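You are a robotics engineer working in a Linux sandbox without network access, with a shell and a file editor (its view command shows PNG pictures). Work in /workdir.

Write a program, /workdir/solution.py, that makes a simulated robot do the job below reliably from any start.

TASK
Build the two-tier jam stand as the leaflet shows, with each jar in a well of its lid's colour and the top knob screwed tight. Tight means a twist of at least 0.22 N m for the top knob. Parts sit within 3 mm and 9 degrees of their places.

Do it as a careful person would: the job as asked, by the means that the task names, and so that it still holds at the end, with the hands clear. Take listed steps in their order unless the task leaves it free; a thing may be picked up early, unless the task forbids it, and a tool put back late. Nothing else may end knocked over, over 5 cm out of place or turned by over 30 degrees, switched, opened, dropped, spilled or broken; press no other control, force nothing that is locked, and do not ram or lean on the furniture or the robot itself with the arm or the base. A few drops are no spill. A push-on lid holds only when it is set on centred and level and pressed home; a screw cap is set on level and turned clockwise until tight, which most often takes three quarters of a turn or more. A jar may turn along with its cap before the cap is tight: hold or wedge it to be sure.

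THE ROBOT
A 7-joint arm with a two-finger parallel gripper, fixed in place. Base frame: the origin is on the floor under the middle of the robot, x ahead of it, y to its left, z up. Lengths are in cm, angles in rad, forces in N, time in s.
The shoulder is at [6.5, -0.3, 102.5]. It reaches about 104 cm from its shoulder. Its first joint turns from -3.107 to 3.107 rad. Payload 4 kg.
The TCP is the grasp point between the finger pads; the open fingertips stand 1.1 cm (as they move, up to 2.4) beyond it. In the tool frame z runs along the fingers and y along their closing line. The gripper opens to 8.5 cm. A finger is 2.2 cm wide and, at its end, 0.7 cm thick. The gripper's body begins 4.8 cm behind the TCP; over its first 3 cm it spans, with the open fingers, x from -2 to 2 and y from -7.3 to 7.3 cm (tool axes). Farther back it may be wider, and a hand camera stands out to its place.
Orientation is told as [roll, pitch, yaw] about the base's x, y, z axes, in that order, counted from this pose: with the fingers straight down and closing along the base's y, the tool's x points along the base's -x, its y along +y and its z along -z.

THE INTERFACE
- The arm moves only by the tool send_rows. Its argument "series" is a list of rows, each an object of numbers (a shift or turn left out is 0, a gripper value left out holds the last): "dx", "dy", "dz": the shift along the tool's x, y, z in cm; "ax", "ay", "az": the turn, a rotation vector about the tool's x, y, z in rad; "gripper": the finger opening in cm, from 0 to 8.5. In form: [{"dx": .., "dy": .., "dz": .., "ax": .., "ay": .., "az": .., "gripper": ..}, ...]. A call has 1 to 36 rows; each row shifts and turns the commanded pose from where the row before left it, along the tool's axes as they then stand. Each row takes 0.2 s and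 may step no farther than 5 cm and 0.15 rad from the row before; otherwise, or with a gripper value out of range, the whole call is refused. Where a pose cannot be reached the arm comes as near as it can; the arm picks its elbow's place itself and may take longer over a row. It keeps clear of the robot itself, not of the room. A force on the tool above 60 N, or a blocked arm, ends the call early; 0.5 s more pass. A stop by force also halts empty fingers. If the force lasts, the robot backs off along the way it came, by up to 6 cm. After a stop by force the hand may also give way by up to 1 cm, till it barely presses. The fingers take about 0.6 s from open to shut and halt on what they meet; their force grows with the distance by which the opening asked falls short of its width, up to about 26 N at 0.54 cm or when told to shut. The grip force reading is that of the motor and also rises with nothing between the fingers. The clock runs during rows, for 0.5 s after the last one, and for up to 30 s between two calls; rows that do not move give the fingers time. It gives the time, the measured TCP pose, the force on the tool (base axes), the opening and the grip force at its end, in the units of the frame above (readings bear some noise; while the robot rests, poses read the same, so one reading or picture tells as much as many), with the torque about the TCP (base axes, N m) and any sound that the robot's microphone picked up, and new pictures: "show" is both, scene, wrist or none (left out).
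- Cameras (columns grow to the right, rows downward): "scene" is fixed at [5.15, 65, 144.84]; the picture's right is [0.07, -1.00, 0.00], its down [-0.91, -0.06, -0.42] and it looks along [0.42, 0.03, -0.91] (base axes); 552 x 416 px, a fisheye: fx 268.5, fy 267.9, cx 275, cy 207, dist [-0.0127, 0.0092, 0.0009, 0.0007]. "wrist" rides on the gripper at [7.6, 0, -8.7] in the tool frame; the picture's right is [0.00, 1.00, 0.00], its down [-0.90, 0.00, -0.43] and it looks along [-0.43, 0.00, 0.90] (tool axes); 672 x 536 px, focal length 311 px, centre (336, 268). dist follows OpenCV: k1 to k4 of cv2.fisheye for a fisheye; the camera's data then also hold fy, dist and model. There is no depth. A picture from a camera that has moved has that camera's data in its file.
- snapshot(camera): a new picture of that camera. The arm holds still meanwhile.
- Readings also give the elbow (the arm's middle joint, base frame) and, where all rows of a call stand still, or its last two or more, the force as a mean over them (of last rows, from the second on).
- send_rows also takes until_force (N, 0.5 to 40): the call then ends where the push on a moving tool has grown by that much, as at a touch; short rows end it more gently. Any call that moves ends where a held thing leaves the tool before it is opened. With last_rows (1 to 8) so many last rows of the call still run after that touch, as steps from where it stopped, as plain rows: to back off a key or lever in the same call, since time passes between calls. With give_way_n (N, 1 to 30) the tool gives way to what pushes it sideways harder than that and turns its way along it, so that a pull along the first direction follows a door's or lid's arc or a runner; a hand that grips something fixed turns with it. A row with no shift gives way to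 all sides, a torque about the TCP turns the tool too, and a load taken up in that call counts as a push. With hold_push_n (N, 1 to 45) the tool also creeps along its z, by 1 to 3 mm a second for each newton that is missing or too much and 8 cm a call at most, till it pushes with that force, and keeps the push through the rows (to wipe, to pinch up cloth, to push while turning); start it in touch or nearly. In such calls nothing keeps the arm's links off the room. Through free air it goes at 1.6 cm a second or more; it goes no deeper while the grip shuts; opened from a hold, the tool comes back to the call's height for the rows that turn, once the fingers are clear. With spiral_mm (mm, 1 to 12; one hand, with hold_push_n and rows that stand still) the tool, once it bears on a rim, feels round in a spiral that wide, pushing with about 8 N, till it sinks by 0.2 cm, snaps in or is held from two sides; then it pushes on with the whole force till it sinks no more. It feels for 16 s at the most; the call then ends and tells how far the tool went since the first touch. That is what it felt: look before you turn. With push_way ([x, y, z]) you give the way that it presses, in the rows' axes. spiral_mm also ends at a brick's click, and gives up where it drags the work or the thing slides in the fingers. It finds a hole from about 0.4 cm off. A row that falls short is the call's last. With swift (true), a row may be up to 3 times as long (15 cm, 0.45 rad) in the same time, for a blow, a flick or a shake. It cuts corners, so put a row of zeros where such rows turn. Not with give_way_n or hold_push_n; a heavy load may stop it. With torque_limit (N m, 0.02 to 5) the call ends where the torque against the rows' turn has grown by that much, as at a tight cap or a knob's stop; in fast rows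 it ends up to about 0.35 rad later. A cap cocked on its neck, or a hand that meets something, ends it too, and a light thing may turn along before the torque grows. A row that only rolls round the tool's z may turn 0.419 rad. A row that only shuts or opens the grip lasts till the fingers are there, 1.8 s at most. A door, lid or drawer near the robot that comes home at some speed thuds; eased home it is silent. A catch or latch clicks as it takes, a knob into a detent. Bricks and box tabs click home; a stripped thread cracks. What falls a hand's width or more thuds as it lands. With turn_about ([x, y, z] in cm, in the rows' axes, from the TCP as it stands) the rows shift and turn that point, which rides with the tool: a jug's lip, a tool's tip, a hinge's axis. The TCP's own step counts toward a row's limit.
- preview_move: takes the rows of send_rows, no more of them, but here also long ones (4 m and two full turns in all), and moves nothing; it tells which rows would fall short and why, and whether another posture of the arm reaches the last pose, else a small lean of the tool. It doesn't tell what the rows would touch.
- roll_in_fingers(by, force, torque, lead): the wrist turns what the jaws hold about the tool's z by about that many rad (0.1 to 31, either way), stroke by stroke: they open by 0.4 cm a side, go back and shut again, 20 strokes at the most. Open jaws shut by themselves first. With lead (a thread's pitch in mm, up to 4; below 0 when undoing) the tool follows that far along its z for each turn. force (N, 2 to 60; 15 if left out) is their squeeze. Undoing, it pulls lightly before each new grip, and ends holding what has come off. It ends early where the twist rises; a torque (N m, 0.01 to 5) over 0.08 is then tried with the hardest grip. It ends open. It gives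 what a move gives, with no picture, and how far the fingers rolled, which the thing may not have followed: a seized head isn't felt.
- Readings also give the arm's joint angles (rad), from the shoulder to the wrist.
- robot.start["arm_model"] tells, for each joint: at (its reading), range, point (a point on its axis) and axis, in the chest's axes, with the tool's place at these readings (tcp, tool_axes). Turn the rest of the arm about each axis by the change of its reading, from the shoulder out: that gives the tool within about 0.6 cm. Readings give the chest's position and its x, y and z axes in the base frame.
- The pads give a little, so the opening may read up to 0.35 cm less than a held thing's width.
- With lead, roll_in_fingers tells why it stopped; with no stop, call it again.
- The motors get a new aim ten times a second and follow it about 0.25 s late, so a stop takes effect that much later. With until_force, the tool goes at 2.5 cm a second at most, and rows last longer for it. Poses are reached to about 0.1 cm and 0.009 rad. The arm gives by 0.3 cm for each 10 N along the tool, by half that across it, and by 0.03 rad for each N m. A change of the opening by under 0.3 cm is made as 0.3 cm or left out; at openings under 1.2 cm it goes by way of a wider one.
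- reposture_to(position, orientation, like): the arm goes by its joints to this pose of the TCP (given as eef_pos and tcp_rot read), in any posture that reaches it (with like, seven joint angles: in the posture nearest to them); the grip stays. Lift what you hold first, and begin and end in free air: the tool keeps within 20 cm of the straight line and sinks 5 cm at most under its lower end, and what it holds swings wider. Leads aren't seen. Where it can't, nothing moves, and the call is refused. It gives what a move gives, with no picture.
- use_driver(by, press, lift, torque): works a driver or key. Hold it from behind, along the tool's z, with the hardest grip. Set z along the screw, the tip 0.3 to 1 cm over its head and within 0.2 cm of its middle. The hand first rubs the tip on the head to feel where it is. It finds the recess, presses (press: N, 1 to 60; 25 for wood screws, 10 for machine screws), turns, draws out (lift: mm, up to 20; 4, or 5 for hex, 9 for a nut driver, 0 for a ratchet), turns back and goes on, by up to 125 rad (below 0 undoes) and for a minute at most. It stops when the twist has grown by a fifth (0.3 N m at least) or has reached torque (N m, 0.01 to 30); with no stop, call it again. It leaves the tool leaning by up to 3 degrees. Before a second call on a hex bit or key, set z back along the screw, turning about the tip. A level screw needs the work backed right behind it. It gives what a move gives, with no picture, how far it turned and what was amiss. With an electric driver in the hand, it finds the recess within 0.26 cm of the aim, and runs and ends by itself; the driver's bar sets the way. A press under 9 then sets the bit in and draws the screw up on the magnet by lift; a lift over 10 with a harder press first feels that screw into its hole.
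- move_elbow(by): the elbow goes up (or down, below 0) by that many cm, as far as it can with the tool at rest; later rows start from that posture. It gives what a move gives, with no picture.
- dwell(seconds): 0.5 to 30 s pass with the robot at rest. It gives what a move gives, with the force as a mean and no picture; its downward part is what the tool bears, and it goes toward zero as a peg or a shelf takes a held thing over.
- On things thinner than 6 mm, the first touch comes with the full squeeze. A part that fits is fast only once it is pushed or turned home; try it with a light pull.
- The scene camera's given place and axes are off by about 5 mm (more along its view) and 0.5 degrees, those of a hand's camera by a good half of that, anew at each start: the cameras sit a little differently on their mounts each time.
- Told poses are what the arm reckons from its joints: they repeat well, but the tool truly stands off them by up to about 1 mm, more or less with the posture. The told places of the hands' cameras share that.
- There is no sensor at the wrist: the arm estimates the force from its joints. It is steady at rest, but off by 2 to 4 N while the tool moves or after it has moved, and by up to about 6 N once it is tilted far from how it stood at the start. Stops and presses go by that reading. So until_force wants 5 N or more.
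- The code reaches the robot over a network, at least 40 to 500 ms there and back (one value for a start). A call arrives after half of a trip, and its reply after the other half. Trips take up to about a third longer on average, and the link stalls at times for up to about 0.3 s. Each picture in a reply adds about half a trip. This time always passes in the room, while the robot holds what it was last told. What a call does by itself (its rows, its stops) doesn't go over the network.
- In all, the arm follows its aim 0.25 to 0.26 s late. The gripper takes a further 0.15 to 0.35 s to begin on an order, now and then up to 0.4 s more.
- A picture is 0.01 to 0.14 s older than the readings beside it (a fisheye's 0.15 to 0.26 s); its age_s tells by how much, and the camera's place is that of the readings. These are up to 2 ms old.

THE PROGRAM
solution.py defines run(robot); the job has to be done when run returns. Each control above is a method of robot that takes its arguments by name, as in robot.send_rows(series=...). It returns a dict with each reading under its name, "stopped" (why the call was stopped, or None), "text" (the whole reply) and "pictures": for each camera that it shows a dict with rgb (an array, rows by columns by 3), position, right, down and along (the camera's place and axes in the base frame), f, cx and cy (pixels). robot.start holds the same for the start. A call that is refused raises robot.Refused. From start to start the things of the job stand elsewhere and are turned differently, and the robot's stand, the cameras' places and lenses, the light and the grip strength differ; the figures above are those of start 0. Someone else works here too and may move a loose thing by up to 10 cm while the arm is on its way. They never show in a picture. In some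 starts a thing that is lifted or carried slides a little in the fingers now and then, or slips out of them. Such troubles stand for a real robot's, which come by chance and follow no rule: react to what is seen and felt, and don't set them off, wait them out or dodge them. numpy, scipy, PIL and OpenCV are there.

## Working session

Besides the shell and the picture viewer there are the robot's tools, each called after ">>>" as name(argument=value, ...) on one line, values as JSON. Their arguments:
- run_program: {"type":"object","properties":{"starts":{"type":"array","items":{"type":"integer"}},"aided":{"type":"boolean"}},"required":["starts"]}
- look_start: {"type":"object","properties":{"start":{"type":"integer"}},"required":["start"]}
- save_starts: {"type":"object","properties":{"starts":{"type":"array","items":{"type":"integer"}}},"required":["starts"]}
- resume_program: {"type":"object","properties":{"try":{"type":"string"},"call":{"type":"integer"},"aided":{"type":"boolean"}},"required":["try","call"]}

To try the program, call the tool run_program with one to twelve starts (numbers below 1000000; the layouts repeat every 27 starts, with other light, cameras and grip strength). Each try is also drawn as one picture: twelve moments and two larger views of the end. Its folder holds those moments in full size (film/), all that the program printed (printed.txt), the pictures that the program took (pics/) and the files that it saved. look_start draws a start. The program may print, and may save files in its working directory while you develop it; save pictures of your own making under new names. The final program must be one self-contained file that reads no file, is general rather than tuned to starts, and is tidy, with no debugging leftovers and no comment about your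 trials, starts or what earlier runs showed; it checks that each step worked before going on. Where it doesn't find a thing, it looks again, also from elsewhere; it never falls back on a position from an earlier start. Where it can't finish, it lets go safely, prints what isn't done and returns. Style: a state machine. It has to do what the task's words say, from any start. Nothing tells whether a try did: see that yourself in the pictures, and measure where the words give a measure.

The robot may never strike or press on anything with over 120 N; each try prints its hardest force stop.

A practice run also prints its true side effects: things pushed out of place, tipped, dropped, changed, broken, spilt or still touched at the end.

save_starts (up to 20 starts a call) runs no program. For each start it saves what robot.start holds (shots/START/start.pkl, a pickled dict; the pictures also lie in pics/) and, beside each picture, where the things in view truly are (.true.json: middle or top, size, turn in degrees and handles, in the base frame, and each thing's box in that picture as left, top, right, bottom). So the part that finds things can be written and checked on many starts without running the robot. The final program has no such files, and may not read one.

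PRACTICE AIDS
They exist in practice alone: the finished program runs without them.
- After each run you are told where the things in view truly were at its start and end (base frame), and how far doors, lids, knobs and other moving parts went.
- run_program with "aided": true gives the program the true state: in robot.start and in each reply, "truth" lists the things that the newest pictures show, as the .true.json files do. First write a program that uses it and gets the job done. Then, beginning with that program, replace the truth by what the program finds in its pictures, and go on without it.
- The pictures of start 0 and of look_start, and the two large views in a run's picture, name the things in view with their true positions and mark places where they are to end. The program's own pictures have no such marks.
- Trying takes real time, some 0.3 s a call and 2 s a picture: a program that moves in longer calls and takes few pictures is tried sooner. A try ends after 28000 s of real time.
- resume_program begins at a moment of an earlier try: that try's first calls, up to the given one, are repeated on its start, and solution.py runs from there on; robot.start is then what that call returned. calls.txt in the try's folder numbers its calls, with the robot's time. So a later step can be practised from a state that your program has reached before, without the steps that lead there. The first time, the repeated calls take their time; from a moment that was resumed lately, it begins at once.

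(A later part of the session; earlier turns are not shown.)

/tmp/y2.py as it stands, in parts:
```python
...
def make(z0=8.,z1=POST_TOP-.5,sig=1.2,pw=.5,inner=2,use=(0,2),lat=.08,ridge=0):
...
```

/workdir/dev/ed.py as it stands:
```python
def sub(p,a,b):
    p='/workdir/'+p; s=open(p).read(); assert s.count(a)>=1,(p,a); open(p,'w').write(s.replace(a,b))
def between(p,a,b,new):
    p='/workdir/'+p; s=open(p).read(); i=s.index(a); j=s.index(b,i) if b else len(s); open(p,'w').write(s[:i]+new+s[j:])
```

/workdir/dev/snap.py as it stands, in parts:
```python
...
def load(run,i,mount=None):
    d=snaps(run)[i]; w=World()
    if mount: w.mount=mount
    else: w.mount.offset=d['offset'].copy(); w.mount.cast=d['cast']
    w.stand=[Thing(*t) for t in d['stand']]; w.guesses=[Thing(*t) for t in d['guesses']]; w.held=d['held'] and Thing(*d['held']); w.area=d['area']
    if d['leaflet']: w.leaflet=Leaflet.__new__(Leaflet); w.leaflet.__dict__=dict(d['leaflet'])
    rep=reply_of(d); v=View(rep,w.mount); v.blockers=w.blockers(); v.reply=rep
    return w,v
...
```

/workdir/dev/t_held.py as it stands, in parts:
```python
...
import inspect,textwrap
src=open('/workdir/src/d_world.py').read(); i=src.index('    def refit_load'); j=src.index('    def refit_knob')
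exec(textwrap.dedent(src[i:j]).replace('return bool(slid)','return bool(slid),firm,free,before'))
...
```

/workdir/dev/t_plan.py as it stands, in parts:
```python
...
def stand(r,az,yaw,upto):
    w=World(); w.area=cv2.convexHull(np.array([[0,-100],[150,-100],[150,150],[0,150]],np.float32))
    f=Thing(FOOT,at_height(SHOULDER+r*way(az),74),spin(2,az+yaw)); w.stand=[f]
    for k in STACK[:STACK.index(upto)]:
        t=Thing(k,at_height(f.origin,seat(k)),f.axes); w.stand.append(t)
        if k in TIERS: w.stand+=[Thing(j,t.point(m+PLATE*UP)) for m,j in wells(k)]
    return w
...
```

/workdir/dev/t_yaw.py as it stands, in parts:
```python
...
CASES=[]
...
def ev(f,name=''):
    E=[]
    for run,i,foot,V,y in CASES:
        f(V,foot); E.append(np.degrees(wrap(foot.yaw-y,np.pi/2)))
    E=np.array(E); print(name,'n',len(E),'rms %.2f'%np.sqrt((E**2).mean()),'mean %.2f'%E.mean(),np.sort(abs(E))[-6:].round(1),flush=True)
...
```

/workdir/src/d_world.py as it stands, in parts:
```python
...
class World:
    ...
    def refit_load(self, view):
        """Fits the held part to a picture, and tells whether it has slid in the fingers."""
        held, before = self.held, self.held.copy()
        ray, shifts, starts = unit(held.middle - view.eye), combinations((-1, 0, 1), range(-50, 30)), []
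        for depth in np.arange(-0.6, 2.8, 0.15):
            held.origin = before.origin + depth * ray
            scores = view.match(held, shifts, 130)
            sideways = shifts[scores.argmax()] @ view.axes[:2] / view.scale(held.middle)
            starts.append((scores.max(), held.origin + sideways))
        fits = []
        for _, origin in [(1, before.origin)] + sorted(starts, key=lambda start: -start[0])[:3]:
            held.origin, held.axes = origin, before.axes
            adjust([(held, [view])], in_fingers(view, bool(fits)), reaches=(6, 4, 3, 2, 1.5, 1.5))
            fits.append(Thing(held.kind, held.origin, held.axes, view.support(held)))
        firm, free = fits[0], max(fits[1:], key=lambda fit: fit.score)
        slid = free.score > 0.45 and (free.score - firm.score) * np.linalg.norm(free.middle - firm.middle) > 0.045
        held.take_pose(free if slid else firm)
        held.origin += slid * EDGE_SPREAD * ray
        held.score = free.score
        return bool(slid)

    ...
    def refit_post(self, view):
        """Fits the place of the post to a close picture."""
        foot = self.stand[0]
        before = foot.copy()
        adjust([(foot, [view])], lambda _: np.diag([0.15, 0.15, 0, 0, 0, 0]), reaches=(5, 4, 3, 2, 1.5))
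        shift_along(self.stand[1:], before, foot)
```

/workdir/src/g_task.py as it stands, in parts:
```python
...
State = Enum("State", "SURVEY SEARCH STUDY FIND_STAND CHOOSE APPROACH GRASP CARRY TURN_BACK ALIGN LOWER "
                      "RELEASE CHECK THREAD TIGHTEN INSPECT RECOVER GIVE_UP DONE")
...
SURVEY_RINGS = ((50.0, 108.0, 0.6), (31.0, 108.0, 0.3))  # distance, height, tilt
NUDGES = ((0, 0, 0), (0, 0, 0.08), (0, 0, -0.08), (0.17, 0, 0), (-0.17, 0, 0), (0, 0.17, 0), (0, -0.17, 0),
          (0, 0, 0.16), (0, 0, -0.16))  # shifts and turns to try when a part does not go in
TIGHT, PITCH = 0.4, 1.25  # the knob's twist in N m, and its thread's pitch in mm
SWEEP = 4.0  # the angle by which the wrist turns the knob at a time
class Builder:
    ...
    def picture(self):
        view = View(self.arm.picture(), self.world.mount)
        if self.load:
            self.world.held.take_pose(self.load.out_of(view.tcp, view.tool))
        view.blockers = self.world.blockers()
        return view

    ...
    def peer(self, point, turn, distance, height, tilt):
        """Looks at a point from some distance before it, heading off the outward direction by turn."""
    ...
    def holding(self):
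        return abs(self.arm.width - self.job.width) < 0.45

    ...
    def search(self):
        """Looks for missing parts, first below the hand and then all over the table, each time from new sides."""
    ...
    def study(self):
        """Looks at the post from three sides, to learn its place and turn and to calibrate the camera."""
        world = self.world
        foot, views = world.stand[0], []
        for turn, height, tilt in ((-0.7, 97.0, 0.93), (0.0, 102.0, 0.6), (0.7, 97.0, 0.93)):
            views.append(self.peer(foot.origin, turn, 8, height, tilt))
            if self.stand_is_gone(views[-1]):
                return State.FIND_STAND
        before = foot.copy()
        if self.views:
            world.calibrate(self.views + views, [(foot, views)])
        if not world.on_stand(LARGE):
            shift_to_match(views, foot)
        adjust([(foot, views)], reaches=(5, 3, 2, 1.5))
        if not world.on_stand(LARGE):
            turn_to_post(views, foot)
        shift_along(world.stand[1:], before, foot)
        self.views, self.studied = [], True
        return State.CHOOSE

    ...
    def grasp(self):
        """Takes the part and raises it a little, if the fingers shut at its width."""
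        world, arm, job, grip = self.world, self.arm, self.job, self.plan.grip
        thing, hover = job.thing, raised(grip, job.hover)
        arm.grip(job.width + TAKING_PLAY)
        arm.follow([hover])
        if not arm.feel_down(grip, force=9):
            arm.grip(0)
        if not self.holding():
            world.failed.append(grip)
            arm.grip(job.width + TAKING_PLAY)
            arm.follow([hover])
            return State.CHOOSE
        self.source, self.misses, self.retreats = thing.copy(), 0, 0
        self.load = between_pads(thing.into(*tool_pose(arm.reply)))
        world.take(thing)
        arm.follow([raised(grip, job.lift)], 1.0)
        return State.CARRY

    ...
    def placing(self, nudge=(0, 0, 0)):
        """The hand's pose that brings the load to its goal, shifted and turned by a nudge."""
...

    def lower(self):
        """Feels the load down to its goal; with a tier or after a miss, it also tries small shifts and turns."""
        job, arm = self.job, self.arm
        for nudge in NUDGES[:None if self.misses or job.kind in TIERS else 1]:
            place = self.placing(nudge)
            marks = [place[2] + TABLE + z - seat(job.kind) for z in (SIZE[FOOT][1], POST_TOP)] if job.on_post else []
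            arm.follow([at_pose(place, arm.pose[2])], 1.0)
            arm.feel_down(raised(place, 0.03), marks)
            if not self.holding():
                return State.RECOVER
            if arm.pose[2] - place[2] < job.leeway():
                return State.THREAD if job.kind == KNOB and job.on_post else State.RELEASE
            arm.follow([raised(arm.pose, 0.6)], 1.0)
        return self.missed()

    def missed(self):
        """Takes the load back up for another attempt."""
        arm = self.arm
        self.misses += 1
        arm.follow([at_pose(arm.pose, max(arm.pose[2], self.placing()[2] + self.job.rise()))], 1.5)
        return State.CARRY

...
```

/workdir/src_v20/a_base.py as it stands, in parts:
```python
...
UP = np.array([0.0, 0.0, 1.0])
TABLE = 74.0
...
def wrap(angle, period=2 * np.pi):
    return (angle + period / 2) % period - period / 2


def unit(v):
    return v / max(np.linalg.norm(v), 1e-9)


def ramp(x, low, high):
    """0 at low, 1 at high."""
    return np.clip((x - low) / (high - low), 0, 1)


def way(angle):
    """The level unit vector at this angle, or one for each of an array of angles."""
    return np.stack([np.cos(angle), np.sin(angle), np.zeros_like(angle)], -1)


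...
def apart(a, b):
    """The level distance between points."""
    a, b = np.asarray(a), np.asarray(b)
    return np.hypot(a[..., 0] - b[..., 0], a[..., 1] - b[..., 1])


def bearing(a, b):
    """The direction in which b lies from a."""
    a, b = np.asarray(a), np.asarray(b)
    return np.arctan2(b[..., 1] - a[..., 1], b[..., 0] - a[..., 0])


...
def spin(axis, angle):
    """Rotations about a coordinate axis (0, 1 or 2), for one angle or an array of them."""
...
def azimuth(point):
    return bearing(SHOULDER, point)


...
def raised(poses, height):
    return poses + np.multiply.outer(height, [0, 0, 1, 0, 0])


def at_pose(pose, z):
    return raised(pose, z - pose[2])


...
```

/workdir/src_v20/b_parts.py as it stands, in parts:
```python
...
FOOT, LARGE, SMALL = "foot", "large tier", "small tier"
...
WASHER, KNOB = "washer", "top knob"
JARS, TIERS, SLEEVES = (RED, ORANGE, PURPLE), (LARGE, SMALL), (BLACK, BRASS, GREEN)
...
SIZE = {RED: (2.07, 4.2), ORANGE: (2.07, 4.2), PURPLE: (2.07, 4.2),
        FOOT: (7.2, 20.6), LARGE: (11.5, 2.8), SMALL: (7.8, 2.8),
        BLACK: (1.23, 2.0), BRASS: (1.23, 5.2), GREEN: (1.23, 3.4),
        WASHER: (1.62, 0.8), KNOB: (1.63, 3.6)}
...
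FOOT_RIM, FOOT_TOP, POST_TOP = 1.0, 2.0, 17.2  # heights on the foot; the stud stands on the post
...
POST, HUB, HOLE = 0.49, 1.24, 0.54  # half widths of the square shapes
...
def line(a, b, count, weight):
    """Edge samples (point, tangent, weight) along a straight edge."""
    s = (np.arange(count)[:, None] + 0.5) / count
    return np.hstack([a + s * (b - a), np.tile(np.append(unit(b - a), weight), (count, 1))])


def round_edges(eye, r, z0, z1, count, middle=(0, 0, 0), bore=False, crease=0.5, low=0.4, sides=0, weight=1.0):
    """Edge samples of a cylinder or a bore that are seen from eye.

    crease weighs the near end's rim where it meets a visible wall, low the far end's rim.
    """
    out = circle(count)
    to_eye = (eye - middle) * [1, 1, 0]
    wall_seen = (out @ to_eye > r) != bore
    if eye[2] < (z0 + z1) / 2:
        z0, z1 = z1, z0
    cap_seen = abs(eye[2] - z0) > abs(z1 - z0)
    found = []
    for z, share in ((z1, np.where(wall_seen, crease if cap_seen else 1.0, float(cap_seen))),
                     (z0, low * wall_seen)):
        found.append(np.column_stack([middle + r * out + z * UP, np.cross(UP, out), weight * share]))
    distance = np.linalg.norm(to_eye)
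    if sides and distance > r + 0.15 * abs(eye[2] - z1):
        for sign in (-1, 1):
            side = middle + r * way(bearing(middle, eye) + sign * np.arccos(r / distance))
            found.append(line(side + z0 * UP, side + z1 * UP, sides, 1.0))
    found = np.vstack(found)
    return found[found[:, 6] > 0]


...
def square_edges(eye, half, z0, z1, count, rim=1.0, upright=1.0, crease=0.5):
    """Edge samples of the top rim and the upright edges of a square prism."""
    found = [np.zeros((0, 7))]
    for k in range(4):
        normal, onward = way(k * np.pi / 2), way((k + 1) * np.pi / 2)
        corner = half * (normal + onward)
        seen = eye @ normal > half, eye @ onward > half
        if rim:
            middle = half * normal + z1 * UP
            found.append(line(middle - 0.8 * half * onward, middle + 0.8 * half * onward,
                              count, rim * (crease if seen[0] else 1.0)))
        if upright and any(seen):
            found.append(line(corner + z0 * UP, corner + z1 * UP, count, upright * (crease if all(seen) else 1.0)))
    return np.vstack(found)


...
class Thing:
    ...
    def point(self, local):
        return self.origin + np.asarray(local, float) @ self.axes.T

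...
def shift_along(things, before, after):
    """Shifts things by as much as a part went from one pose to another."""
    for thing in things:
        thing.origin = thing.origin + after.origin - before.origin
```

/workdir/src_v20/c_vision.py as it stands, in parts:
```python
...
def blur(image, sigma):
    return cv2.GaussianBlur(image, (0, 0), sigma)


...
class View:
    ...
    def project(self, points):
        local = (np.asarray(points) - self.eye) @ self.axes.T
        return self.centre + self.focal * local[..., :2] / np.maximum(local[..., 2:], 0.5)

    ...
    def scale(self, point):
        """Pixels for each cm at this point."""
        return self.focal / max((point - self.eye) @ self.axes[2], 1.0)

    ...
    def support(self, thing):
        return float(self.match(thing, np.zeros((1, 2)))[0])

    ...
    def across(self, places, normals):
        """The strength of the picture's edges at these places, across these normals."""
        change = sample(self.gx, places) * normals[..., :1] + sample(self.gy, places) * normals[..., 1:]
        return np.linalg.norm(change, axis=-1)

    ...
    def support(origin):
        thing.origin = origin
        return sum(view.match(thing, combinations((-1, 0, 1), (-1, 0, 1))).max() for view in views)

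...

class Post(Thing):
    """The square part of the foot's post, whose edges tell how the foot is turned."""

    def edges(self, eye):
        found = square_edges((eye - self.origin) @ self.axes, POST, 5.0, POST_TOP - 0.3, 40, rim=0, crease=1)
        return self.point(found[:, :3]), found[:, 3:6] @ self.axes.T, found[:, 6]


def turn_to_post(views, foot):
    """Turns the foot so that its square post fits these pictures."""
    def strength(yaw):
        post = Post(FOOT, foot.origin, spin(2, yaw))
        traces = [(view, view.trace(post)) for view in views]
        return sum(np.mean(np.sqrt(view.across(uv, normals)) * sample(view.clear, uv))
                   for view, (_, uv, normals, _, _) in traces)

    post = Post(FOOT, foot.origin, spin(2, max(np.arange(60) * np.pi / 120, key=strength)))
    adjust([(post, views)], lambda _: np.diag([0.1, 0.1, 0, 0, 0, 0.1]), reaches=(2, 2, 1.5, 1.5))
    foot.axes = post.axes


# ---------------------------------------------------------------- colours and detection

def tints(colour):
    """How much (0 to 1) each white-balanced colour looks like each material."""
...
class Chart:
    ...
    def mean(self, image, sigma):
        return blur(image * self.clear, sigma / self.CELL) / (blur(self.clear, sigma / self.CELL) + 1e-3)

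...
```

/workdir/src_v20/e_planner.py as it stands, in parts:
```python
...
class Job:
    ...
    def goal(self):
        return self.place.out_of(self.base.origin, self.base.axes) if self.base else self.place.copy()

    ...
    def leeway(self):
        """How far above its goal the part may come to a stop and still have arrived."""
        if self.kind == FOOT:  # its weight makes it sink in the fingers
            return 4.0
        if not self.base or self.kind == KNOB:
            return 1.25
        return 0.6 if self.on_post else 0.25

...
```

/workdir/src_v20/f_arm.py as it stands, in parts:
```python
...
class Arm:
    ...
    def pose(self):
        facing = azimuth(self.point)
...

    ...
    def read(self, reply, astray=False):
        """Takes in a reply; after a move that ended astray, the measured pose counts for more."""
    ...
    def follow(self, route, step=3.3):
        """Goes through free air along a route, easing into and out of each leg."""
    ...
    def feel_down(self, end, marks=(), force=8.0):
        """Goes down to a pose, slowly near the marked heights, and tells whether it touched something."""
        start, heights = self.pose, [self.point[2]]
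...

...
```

```bash
cd /workdir && cat > /tmp/y3.py <<'E'
src=open('/tmp/y2.py').read().split('for kw in')[0]; exec(src)
ph=lambda c,k: abs(np.degrees(wrap(c[4]+np.pi/4-bearing(c[2].origin,c[3][k].eye),np.pi/2)))
CASES[:]=[c for c in CASES if min(ph(c,0),ph(c,2))<18]
for kw in (dict(sig=0),dict(sig=.8),dict(sig=1.0),dict(sig=1.2),dict(sig=1,inner=1),dict(sig=1,z0=11),dict(sig=1,z0=13),dict(sig=1,z0=5),dict(sig=1,z0=4,z1=12),dict(sig=.5,ridge=1,inner=1),dict(sig=0,ridge=1,inner=1),dict(sig=.5,ridge=.5,inner=1),dict(sig=1,use=(0,)),dict(sig=1,use=(2,))): ev(make(**kw),str(kw))
E
python /tmp/y3.py; cat > /tmp/post.py <<'E'
import re,glob,numpy as np,collections
D=collections.defaultdict(list)
for f in sorted(glob.glob('/workdir/keep/02[5-9]*/log.txt')):
    kind=None; first=True
    for l in open(f):
        if 'JOB' in l: kind=l.split('JOB ')[1][:10]; first=True
        m=re.search(r'err\[(.*?)\]',l); e=np.array(eval(m.group(1)))[:2] if m else None
        if l.startswith('    load'): L=e
        if l.startswith('    gripped'): G=e
        if l.startswith('    carried'): C=e
        if l.startswith('    foot'): F=e
        if l.startswith('    post'):
            if first and all(x is not None for x in (e,L,F,C)) and np.linalg.norm(C)<.3: D[kind].append([np.linalg.norm(x) for x in (F,e,C,L,F-C,F-L,e-C,e-L)]+[float(l.split('sup ')[1][:5])])
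            first=False; F=e
np.set_printoptions(precision=2,suppress=True)
print('F e C L F-C F-L e-C e-L sup')
for k,v in D.items(): v=np.array(v); print(k,len(v),np.median(v,0),np.percentile(v,90,axis=0),v[:,-1].min())
E
python /tmp/post.py; sed -n '/^class Job/,/^def between_pads/p' src/e_planner.py; sed -n '/    def vantage/,/^$/p' src/e_planner.py
```

```text
{'sig': 0} n 35 rms 1.73 mean 0.43 [2.5 2.5 2.5 3.  3.  4. ]
{'sig': 0.8} n 35 rms 1.46 mean 0.76 [2.  2.  2.5 2.5 3.  3. ]
{'sig': 1.0} n 35 rms 1.41 mean 0.73 [2.  2.  2.  2.5 3.  3. ]
{'sig': 1.2} n 35 rms 5.00 mean 1.57 [ 2.   2.   2.5  2.5  3.  28.5]
{'sig': 1, 'inner': 1} n 35 rms 1.24 mean 0.74 [1.5 2.  2.  2.  2.5 3. ]
{'sig': 1, 'z0': 11} n 35 rms 1.73 mean 1.17 [2.  2.  2.5 3.5 3.5 4. ]
{'sig': 1, 'z0': 13} n 35 rms 2.53 mean 1.76 [3.5 3.5 4.  5.  6.  6.5]
{'sig': 1, 'z0': 5} n 35 rms 1.57 mean 0.91 [2.  2.  3.  3.  3.  3.5]
{'sig': 1, 'z0': 4, 'z1': 12} n 35 rms 1.87 mean 1.01 [2.5 3.  3.  3.5 4.  4. ]
{'sig': 0.5, 'ridge': 1, 'inner': 1} n 35 rms 1.10 mean 0.49 [1.5 1.5 1.5 2.  2.  2. ]
{'sig': 0, 'ridge': 1, 'inner': 1} n 35 rms 2.73 mean 0.44 [3.5 4.5 4.5 4.5 6.  7. ]
{'sig': 0.5, 'ridge': 0.5, 'inner': 1} n 35 rms 1.21 mean 0.67 [2. 2. 2. 2. 2. 3.]
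{'sig': 1, 'use': (0,)} n 35 rms 2.56 mean 1.89 [4.  4.  4.  4.5 5.5 5.5]
{'sig': 1, 'use': (2,)} n 35 rms 2.02 mean -0.41 [3.  3.5 4.  4.  4.  4.5]
F e C L F-C F-L e-C e-L sup
black slee 25 [0.08 0.08 0.07 0.09 0.1  0.08 0.08 0.06 0.6 ] [0.14 0.15 0.12 0.14 0.18 0.18 0.14 0.12 0.65] 0.16
large tier 25 [0.07 0.11 0.06 0.08 0.08 0.09 0.11 0.11 0.45] [0.14 0.22 0.11 0.14 0.15 0.14 0.17 0.19 0.52] 0.26
small tier 22 [0.09 0.11 0.06 0.07 0.11 0.09 0.09 0.07 0.64] [0.17 0.14 0.13 0.13 0.15 0.12 0.16 0.12 0.69] 0.41
class Job:
    """Bringing a part to a place, which is given on a part of the stand or, with no base, on the table.

    A part is held across its axis, unless it lies and is to be taken endwise.
    """

    def __init__(self, thing, place, base=None, endwise=False):
        self.thing, self.place, self.base, self.endwise = thing, place, base, endwise
        self.kind = thing.kind
        self.width = thing.height if endwise else GRIP[self.kind][0]
        self.on_post = base is not None and base.kind == FOOT
        self.turning = abs(thing.lean - place.lean) > 0.7
        self.lift = 3.5 if self.turning or (thing.aloft and self.kind in TIERS) else 1.0
        self.hover = max(7.0, thing.height + 2.0) - GRIP[self.kind][1]  # from here above, the grip is approached

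    def goal(self):
        return self.place.out_of(self.base.origin, self.base.axes) if self.base else self.place.copy()

    def rise(self):
        """From how far above its goal the part is lowered."""
        if self.on_post:
            return TABLE + SIZE[FOOT][1] + 0.8 - seat(self.kind)
        return max(self.lift, 1.7 * (self.kind != FOOT))

    def stopover(self, place):
        """The pose near a place at which the carrying ends, and from which load and goal are looked at."""
        above = raised(place, self.rise())
        if not self.on_post:
            return raised(above, SLIDE if self.base else 0.0)
        turns = np.array([0, -0.5, 0.5, -1.0, 1.0])
        options = above - np.pad(way(place[3] + turns), ((0, 0), (0, 2))) * (1.45 * self.thing.radius + 2.4)
        return options[np.argmax(np.minimum(slack(options), 3) - abs(turns))]

    def leeway(self):
        """How far above its goal the part may come to a stop and still have arrived."""
        if self.kind == FOOT:  # its weight makes it sink in the fingers
            return 4.0
        if not self.base or self.kind == KNOB:
            return 1.25
        return 0.6 if self.on_post else 0.25

    def retreat(self):
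        """How far the hand goes straight up after letting go."""
        return max(self.rise(), self.thing.height - GRIP[self.kind][1] + 1.5)

    def headings(self, thing):
        """Headings for the hand at the part in this pose; a square or lying one allows only a few."""
        if thing.radius > 5 and (thing is self.thing or self.on_post):
            headings = thing.yaw + np.arange(4) * np.pi / 2
        elif np.sin(thing.lean) > 0.2:
            headings = bearing((0, 0), thing.axes[:, 2]) + np.array([0, np.pi]) + self.endwise * np.pi / 2
        else:
            headings = azimuth(thing.origin) + np.linspace(-2.1, 2.1, 17)
        turns = wrap(headings - azimuth(thing.origin))
        return azimuth(thing.origin) + turns[abs(turns) < (2.6 if thing.lying else 2.2)]

    def tilts(self):
        """The hand's tilts that suit: the post has to pass the hand, and the knob is turned from above."""
        if self.kind == FOOT:
            return TILTS[-2:]
        if self.kind == KNOB and self.on_post:
            return (0.0,)
        return TURNING_TILTS if self.turning else TILTS

    def grips(self, headings, tilts):
        """The hand's poses for holding the part at each of these headings and tilts."""
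        thing, low = self.thing, GRIP[self.kind][1]
        anchor = thing.point((low + 1.8 * thing.lean * (self.kind in TIERS)) * UP)
        if not thing.upright:
            waist = thing.middle if self.endwise else thing.point((low + 1.3) * UP)
            anchor = at_height(waist, max(waist[2] - 1.15, TABLE + 0.15))
        heading, tilt = combinations(headings, tilts).T
        side = np.where(tilt < 0, PAD, -PAD)[:, None]
        corner = anchor + way(heading) * side * (1 - abs(tilt[:, None]) / 0.8)
        axes = attitude(heading, tilt)
        return np.column_stack([corner - axes[..., 0] * side - axes[..., 2] * fingertip(self.width), heading, tilt])


def between_pads(load):
    def vantage(self, point, turn, distance, height, tilt):
        """A pose for looking at a point, as asked or else one that is easier to reach; None if there is none."""
        for steep, share in combinations((1, 0.5), (1, 0.6, 0.3, 0)):
            heading = azimuth(point) + share * turn
            pose = in_reach(np.array([*at_height(point - distance * way(heading), height), heading, steep * tilt]))
            if slack(pose) > 0 and self.space.hand_room(pose[None], OPEN)[0] > 1.5:
                route = self.route(perch(pose), pose, OPEN)
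                if route is not None and self.best_posture(spaced(route, 1.5))[1] < 4:
                    return pose
        return self.vantage(point, turn, distance, height + 7, tilt) if height < HIGH else None
```

```bash
cd /workdir && python - <<'E'
exec(open('/workdir/dev/ed.py').read())
between('src/c_vision.py','class Post(Thing):','\n\n# ---------------------------------------------------------------- colours and detection','''def turn_to_post(views, foot):
    """Turns the foot so that the upright edges of its square post fit these pictures from the side."""
    yaws, steps, strength = np.arange(180) * np.pi / 360, np.arange(-1.2, 1.2, 0.01), 0.0
    axis = foot.point(np.outer(np.linspace(8, POST_TOP - 0.5, 40), UP))
    for view in views:
        facing = bearing(foot.origin, view.eye)
        uv = view.project(axis + steps[:, None, None] * way(facing + np.pi / 2))
        profile = view.across(uv, unit(uv[-1, 0] - uv[0, 0])).mean(1)
        profile = np.sqrt(blur(profile, 100 / view.scale(axis.mean(0))).ravel())
        corners = wrap(yaws + np.pi / 4 - facing, np.pi / 2)[:, None] + np.pi / 2 * np.arange(-1, 2)
        edges = np.sin(corners) / (0.5 ** 0.5 / POST - np.cos(corners) / apart(view.eye, foot.origin))
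        strength += np.interp(edges + np.linspace(-0.08, 0.08, 17)[:, None, None], steps, profile).sum(2).max(0)
    foot.axes = spin(2, yaws[np.argmax(strength)])
''')
sub('src/g_task.py','''            turn_to_post(views, foot)
''','''            turn_to_post(views[::2], foot)
            corner = wrap(foot.yaw + np.pi / 4 - azimuth(foot.origin), np.pi / 2)
            turn_to_post(views[::2] + [self.peer(foot.origin, corner, 5, 96.5, 0.93)], foot)
''')
between('src/g_task.py','NUDGES = (','TIGHT, PITCH','''NUDGES = np.array([(0, 0, 0), (0, 0, 0), (0, 0, 0.07), (0, 0, -0.07), (0.15, 0, 0), (-0.15, 0, 0), (0, 0.15, 0),
                   (0, -0.15, 0), (0, 0, 0.15), (0, 0, -0.15)])  # shifts and turns to try until a part goes in
''')
between('src/g_task.py','    def lower(self):','    def missed(self):','''    def lower(self):
        """Feels the load down to its goal; with a tier or after a miss, it also tries small shifts and turns."""
        job, arm = self.job, self.arm
        nudges = list(NUDGES[:None if self.misses or job.kind in TIERS else 2])
        while nudges:
            nudge, start = nudges.pop(0), arm.pose[2]
            place = self.placing(nudge)
            tip, shoulder = place[2] + TABLE - job.goal().origin[2] + np.array([SIZE[FOOT][1], POST_TOP])
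            arm.follow([at_pose(place, start)], 1.0)
            arm.feel_down(raised(place, 0.03), (tip, shoulder) * job.on_post)
            if not self.holding():
                return State.RECOVER
            if arm.pose[2] - place[2] < job.leeway():
                return State.THREAD if job.kind == KNOB and job.on_post else State.RELEASE
            if job.on_post and arm.pose[2] + 1.5 < min(shoulder, start):  # wider nudges would drag the foot along
                nudges = list(nudge + 0.3 * NUDGES)
            arm.follow([raised(arm.pose, 0.6)], 1.0)
        return self.missed()

''')
sub('src/g_task.py','''        self.misses += 1
        arm.follow([at_pose(arm.pose, max(''','''        self.misses += 2 if self.job.kind in TIERS else 1
        arm.follow([at_pose(arm.pose, max(''')
sub('src/g_task.py','feel_down(grip, force=9)','feel_down(grip, force=10)')
E
grep -n "^def unit" -A3 src/a_base.py; grep -n "square_edges" src/*.py
cat > /tmp/y4.py <<'E'
import sys; sys.argv=['x','y']
exec(open('/workdir/dev/t_yaw.py').read())
ev(lambda V,f:turn_to_post(V[::2],f),'new')
E
python /tmp/y4.py
cat > /tmp/post2.py <<'E'
import re,glob,numpy as np,collections
D=collections.defaultdict(list)
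for f in sorted(glob.glob('/workdir/keep/02[5-9]*/log.txt')):
    for l in open(f):
        if 'JOB' in l: kind=l.split('JOB ')[1][:6]
        if l.startswith('    post'): D[kind].append([float(l.split('sup ')[1][:5]),float(l.split('cov ')[1][:5])])
for k,v in D.items(): print(k,len(v),np.percentile(np.array(v),[0,10,50,90],axis=0).T.round(2).tolist())
E
python /tmp/post2.py
```

```text
27:def unit(v):
28-    return v / max(np.linalg.norm(v), 1e-9)
29-
30-
src/b_parts.py:78:def square_edges(eye, half, z0, z1, count, rim=1.0, upright=1.0, crease=0.5):
src/b_parts.py:133:                 square_edges(eye, HUB, PLATE, height, 5, upright=0.5),
src/b_parts.py:134:                 square_edges(eye, HOLE, 0, height, 2, upright=0, crease=1)]
new n 40 rms 1.85 mean 0.89 [2.  2.  2.5 3.  6.  6.5]
black  27 [[0.16, 0.51, 0.6, 0.65], [0.33, 0.44, 0.48, 0.5]]
large  29 [[0.08, 0.23, 0.44, 0.51], [0.39, 0.39, 0.39, 0.4]]
brass  24 [[0.18, 0.28, 0.4, 0.53], [0.21, 0.32, 0.32, 0.33]]
small  22 [[0.41, 0.52, 0.64, 0.69], [0.37, 0.38, 0.38, 0.38]]
green  22 [[0.33, 0.46, 0.58, 0.67], [0.21, 0.32, 0.32, 0.33]]
washer 21 [[0.45, 0.49, 0.68, 0.87], [0.21, 0.21, 0.23, 0.25]]
top kn 21 [[0.45, 0.71, 0.76, 0.82], [0.25, 0.25, 0.25, 0.25]]
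```

```bash
cd /workdir && python - <<'E'
exec(open('/workdir/dev/ed.py').read())
sub('src/d_world.py','''        """Fits the place of the post to a close picture."""''','''        """Fits the place of the post to a close picture, which counts for more the better it shows it."""''')
sub('src/d_world.py','''reaches=(5, 4, 3, 2, 1.5))
        shift_along(self.stand[1:], before, foot)''','''reaches=(5, 4, 3, 2, 1.5))
        foot.origin = before.origin + ramp(view.support(foot), 0.2, 0.65) * (foot.origin - before.origin)
        shift_along(self.stand[1:], before, foot)''')
sub('src/b_parts.py','def square_edges(eye, half, z0, z1, count, rim=1.0, upright=1.0, crease=0.5):','def square_edges(eye, half, z0, z1, count, upright, crease=0.5):')
sub('src/b_parts.py','''        if rim:
            middle = half * normal + z1 * UP
            found.append(line(middle - 0.8 * half * onward, middle + 0.8 * half * onward,
                              count, rim * (crease if seen[0] else 1.0)))
''','''        middle, end = half * normal + z1 * UP, 0.8 * half * onward
        found.append(line(middle - end, middle + end, count, crease if seen[0] else 1.0))
''')
sub('src/b_parts.py','''    found = [np.zeros((0, 7))]
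    for k in range(4):''','''    found = []
    for k in range(4):''')
E
cat dev/t_held.py; cat dev/mk_held.py; python - <<'E'
import pickle
L=pickle.load(open('/workdir/dev/heldt.pkl','rb')); print(len(L),[type(x) for x in L[0]],L[0][:2])
E
grep -n "pic 29" -B8 -A22 keep/029_start53/log.txt | cut -c1-170
```

```text
import sys; A=sys.argv; sys.argv=['x']
exec(open('/workdir/dev/snap.py').read())
import inspect,textwrap
src=open('/workdir/src/d_world.py').read(); i=src.index('    def refit_load'); j=src.index('    def refit_knob')
exec(textwrap.dedent(src[i:j]).replace('return bool(slid)','return bool(slid),firm,free,before'))
for run,i,d in pickle.load(open('dev/held.pkl','rb')):
    _C[run]={i:d}; w,v=load(run,i); s,firm,free,before=refit_load(w,v); D=np.linalg.norm(free.middle-firm.middle); m=(free.score-firm.score)*D
    if m>.02 or (A[1:] and A[1] in w.held.kind): print(run[1:3],run[9:],i,w.held.kind,s,'lean %.1f firm %.2f free %.2f D %.2f m %.3f'%(before.lean,firm.score,free.score,D,m),np.round((w.held.middle-before.middle)@v.tool,2),np.round(w.held.middle-before.middle,2))
import sys; sys.argv=['x']
exec(open('/workdir/dev/snap.py').read())
import os
H=[];I=[]
for run in sorted(os.listdir('keep')):
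    if run<'023': continue
    for i,d in enumerate(snaps(run)):
        if d['state']=='align' and d['held'][0] in SLEEVES+(WASHER,KNOB): H.append((run,i,d))
        if d['state']=='inspect': I.append((run,i,d))
    _C.clear()
pickle.dump(H,open('dev/held.pkl','wb')); pickle.dump(I,open('dev/insp.pkl','wb')); print(len(H),len(I))
56 [<class 'str'>, <class 'int'>, <class 'dict'>] ('025_start3', 42)
102-    stand None foot sup 0.00 cov 0.00 err[0.08, -0.12, 0.0] tilt 0/0.0 dyaw 4.0
103-    thing err[0.12, -0.06, 0.0] tilt 0/0.0 dyaw -0.4 score 0.70
104-GRASP #99 t280.2 pose[22.71, 62.97, 83.29, 0.86, 0.93] q[1.0, 1.1, -0.8, 1.9, -1.0, -1.2, 0.9]
105-    width 2.48
106-    gripped err[0.06, -0.04, -0.05] tilt 0/0.0 dyaw -0.5 29.8
107-CARRY #104 t288.9 pose[22.74, 63.04, 78.4, 0.87, 0.93] q[1.1, 1.2, -0.8, 1.8, -0.9, -1.2, 0.8]
108-    carried err[0.08, -0.14, 0.53] tilt 0/0.2 dyaw -0.1 2.48 [1.4, -0.2, -3.5]
109-ALIGN #106 t302.5 pose[48.73, 25.41, 98.77, 1.15, 0.93] q[-0.8, 0.7, -1.3, 2.1, -0.4, 0.1, 1.4]
110:  pic 29
111-    load err[0.07, -0.24, 0.36] tilt 0/0.6 dyaw -0.1 False sup 0.65 cov 0.55 slid 0.18
112-    stand True foot sup 0.25 cov 0.39 err[0.08, -0.12, 0.0] tilt 0/0.0 dyaw 4.0
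113-    post err[0.14, -0.44, 0.0] tilt 0/0.0 dyaw 4.0 sup 0.30 cov 0.39
114-LOWER #108 t309.1 pose[47.26, 44.19, 98.91, 1.15, 0.94] q[-0.1, 0.7, -1.0, 2.0, -0.7, -0.1, 1.3]
115-    #110 send_rows t314.8 pos[47.21, 44.4, 92.78] F[-2.1, 1.4, -3.0] M[-0.09, -0.13, -0.5] w2.48 q[-0.1, 0.9, -1.0, 2.0, -0.5, -0.3, 1.3] stopped in row 20: the force
116-    #113 send_rows t318.6 pos[47.06, 44.31, 93.25] F[-2.4, 1.0, -3.5] M[-0.04, -0.09, -0.51] w2.48 q[-0.1, 0.9, -1.1, 2.0, -0.5, -0.2, 1.3] stopped in row 3: the forc
117-    #116 send_rows t325.0 pos[46.95, 44.36, 88.82] F[-1.3, 0.7, -3.2] M[-0.2, 0.03, -0.34] w2.48 q[-0.0, 1.0, -1.0, 2.1, -0.5, -0.5, 1.2] stopped in row 12: the force
118-    #119 send_rows t329.7 pos[47.05, 44.34, 86.49] F[-2.1, -0.8, -2.7] M[-0.05, -0.14, -0.47] w2.48 q[-0.1, 1.0, -1.0, 2.1, -0.4, -0.5, 1.2] stopped in row 8: the for
119-    #122 send_rows t335.2 pos[46.98, 44.28, 81.82] F[-2.8, 1.7, 0.1] M[-0.34, 0.08, -0.47] w2.48 q[-0.0, 1.2, -1.0, 2.1, -0.3, -0.6, 1.3] stopped in row 13: the force
120-    lowered err[-0.02, -0.14, 0.33] tilt 0/0.3 dyaw 0.1 above goal 0.33 [-2.8, 1.7, 0.1]
121-RELEASE #122 t335.2 pose[46.98, 44.28, 81.82, 1.16, 0.94] q[-0.0, 1.2, -1.0, 2.1, -0.3, -0.6, 1.3]
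122-CHECK #124 t340.1 pose[47.2, 44.19, 99.23, 1.15, 0.94] q[-0.1, 0.6, -1.0, 2.0, -0.5, -0.1, 1.1]
123-  pic 30
124-    confirms True large tier err[0.24, -0.24, 0.0] tilt 0/0.0 dyaw 0.1 sup 0.53 cov 0.19
125-CHOOSE #125 t340.9 pose[47.2, 44.19, 99.23, 1.15, 0.94] q[-0.1, 0.6, -1.0, 2.0, -0.5, -0.1, 1.1]
126-  JOB orange jar  from[60.9, 35.1, 74.0] lean 0.0>0.0 score 0.78 to[55.8, 48.2, 78.7] grip h-0.79 t0.15 cpu 0.2
127-APPROACH #125 t340.9 pose[47.2, 44.19, 99.23, 1.15, 0.94] q[-0.1, 0.6, -1.0, 2.0, -0.5, -0.1, 1.1]
128-  pic 31
129-    tier err[0.31, -0.15, -0.0] tilt 0/0.5 dyaw -0.4 sup 0.68 cov 0.79
130-    stand True large tier sup 0.68 cov 0.79 err[0.31, -0.15, -0.0] tilt 0/0.5 dyaw -0.4
131-  pic 32
132-    stand None large tier sup 0.34 cov 0.10 err[0.31, -0.15, -0.0] tilt 0/0.5 dyaw -0.4
```

```bash
cd /workdir && (python dev/t_held.py > /tmp/h1.txt &) ; sed 's/held.pkl/heldt.pkl/; s/if m>.02 or/t=true_of(v,w.held); e=lambda x: np.round(x.middle-t["centre"],2) if t else None\n    if t and np.linalg.norm(e(before))>.25 or m>.008: print(e(before),e(firm),e(free),e(w.held))\n    if t and np.linalg.norm(e(before))>.25 or m>.008 or/' dev/t_held.py > /tmp/th.py; python /tmp/th.py; sleep 45; cat /tmp/h1.txt
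```

```text
[-0.01 -0.15  0.36] [ 0.03 -0.15  0.22] [ 0.05 -0.15  0.11] [ 0.03 -0.15  0.22]
25 3 93 small tier False lean 0.0 firm 0.63 free 0.68 D 0.11 m 0.005 [-0.07  0.04  0.12] [ 0.04 -0.01 -0.14]
[-0.    0.04  0.5 ] [-0.02  0.02  0.48] [-0.03  0.08  0.07] [ 0.01  0.05 -0.07]
29 28 26 large tier True lean 0.0 firm 0.24 free 0.69 D 0.42 m 0.189 [-0.5  -0.01  0.28] [ 0.01  0.01 -0.57]
[-0.    0.07  0.29] [-0.04  0.02  0.25] [ 0.19  0.11 -0.44] [ 0.24  0.12 -0.58]
29 28 28 large tier True lean 0.0 firm 0.31 free 0.55 D 0.73 m 0.179 [-0.64  0.02  0.64] [ 0.24  0.05 -0.87]
[ 0.01 -0.02  0.36] [-0.07 -0.05  0.21] [-0.02 -0.01  0.01] [-0.07 -0.05  0.21]
29 49 22 large tier False lean 0.0 firm 0.59 free 0.69 D 0.21 m 0.021 [-0.16 -0.02  0.02] [-0.08 -0.03 -0.15]
[0.03 0.   0.31] [-0.   -0.03  0.15] [0.03 0.   0.04] [-0.   -0.03  0.15]
29 49 73 small tier False lean 0.0 firm 0.65 free 0.66 D 0.12 m 0.001 [-0.12  0.01  0.1 ] [-0.03 -0.03 -0.15]
[ 0.1  -0.14  0.5 ] [ 0.07 -0.24  0.36] [ 0.13 -0.19  0.09] [ 0.07 -0.24  0.36]
29 53 29 large tier False lean 0.0 firm 0.51 free 0.65 D 0.28 m 0.039 [-0.17  0.01  0.  ] [-0.03 -0.1  -0.14]
25 4 124 top knob True lean 0.0 firm 0.32 free 0.82 D 0.33 m 0.166 [-0.05 -0.03  0.53] [-0.05 -0.03 -0.53]
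28 12 43 black sleeve False lean 1.6 firm 0.80 free 0.90 D 0.40 m 0.040 [ 0.02 -0.    0.04] [ 0.    0.02 -0.04]
28 12 51 black sleeve True lean 0.0 firm 0.16 free 0.75 D 0.68 m 0.401 [-0.64  0.06  0.53] [ 0.04 -0.06 -0.83]
28 17 99 brass sleeve True lean 0.0 firm 0.66 free 0.69 D 1.99 m 0.060 [-1.38 -0.06  1.58] [-0.25  0.02 -2.09]
28 17 100 brass sleeve True lean 0.0 firm 0.77 free 0.85 D 2.27 m 0.185 [-1.13  0.02  2.13] [ 0.27  0.01 -2.4 ]
28 18 194 green sleeve True lean 0.0 firm 0.12 free 0.52 D 1.69 m 0.683 [-1.59  0.06  0.94] [-0.72 -0.32 -1.68]
29 28 20 black sleeve True lean 0.0 firm 0.14 free 0.68 D 0.95 m 0.511 [-0.44  0.02  0.99] [ 0.2   0.49 -0.94]
29 49 108 top knob True lean 0.0 firm 0.36 free 0.53 D 1.48 m 0.243 [-0.99 -0.    1.3 ] [-0.2  -0.53 -1.54]
29 52 122 green sleeve True lean 0.0 firm 0.15 free 0.50 D 1.05 m 0.361 [-0.5   0.08  1.08] [-0.11 -0.14 -1.17]
29 52 130 top knob False lean 0.0 firm 0.48 free 0.57 D 0.40 m 0.037 [-0.01  0.02  0.  ] [ 0.   -0.02 -0.01]
29 52 134 top knob True lean 0.0 firm 0.20 free 0.49 D 1.62 m 0.458 [-0.81 -0.01  1.58] [-0.07 -0.3  -1.75]
29 52 138 top knob True lean 0.0 firm 0.42 free 0.54 D 0.58 m 0.071 [-0.35  0.05  0.64] [ 0.03 -0.16 -0.71]
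29 52 146 top knob True lean 0.0 firm 0.43 free 0.53 D 0.52 m 0.049 [-0.34  0.03  0.59] [ 0.01 -0.16 -0.66]
```

```bash
cd /workdir && python - <<'E'
exec(open('/workdir/dev/ed.py').read())
sub('src/d_world.py','''        slid = free.score > 0.45 and (free.score - firm.score) * np.linalg.norm(free.middle - firm.middle) > 0.045
''','''        slid = free.score > max(0.45, firm.score + 0.13) and np.linalg.norm(free.middle - firm.middle) > 0.2
''')
E
./build.sh hook && awk 'length>120' src/*.py | head; head -30 dev/t_sim.py | cut -c1-200
```

```text
2521 solution.py
exec(open('/workdir/dev/data.py').read())
WS=pickle.load(open('/workdir/dev/worlds.pkl','rb'))
def world(s):
    d=WS[s]; w=World(); w.area=d['area']; w.leaflet=Leaflet.__new__(Leaflet); w.leaflet.__dict__=d['leaflet']
    w.guesses=[Thing(*t) for t in d['things'] if w.leaflet.distance(t[1])>1]
    for t in true_things(s):
        if Counter(x.kind for x in w.guesses)[t.kind]<COUNT[t.kind] and all(apart(x.origin,t.origin)>2 for x in w.guesses): t.score=.8; w.guesses.append(t)
    f=w.loose(FOOT)[0]; w.guesses.remove(f); w.stand=[f]; f.axes=[t for t in true_things(s) if t.kind==FOOT][0].axes
    return w
for s in (map(int,sys.argv[1:]) if sys.argv[1:] else WS):
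    w=world(s); out=[]; T0=time.time()
    print(s,'foot r',round(float(radius(w.stand[0].origin))),'missing',dict(w.wanted()-Counter(t.kind for t in w.loose())))
    import os; rng=np.random.default_rng(s)
    for t in w.loose():
        if t.radius<5 and t.kind!=WASHER and rng.random()<float(os.environ.get('FALL',0)): t.take_pose(resting(t.kind,t.origin,np.pi if t.kind not in SLEEVES and rng.random()<.25 else np.pi/2,rng.rand
    for n in range(50):
        if not open_places(w)[0]: break
        t0=time.time(); job,plan=next_job(w)
        if not job: out.append('STUCK '+open_places(w)[0][0].kind+str([(round(float(radius(t.origin))),round(float(apart(t.origin,w.stand[0].origin)))) for t in w.loose(open_places(w)[0][0].kind)])); 
        out.append(f"{'' if job.base else '*'}{job.kind[:3]}{'' if job.thing.upright else '[%.0f>%.0f%s]'%(job.thing.lean/1.57,job.place.lean/1.57,'e'*job.endwise)}(r{radius(job.thing.origin):.0f} h{p
        g=job.goal()
        if not job.base and g.radius>5: g.axes=job.thing.axes
        job.thing.take_pose(g); w.handled[job.thing]+=1
        if job.base: w.guesses.remove(job.thing); w.stand.append(job.thing)
    print('  ',' '.join(o for o in out if o[0] in '*S' or 'FALL' not in os.environ),round(time.time()-T0),flush=True)
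```

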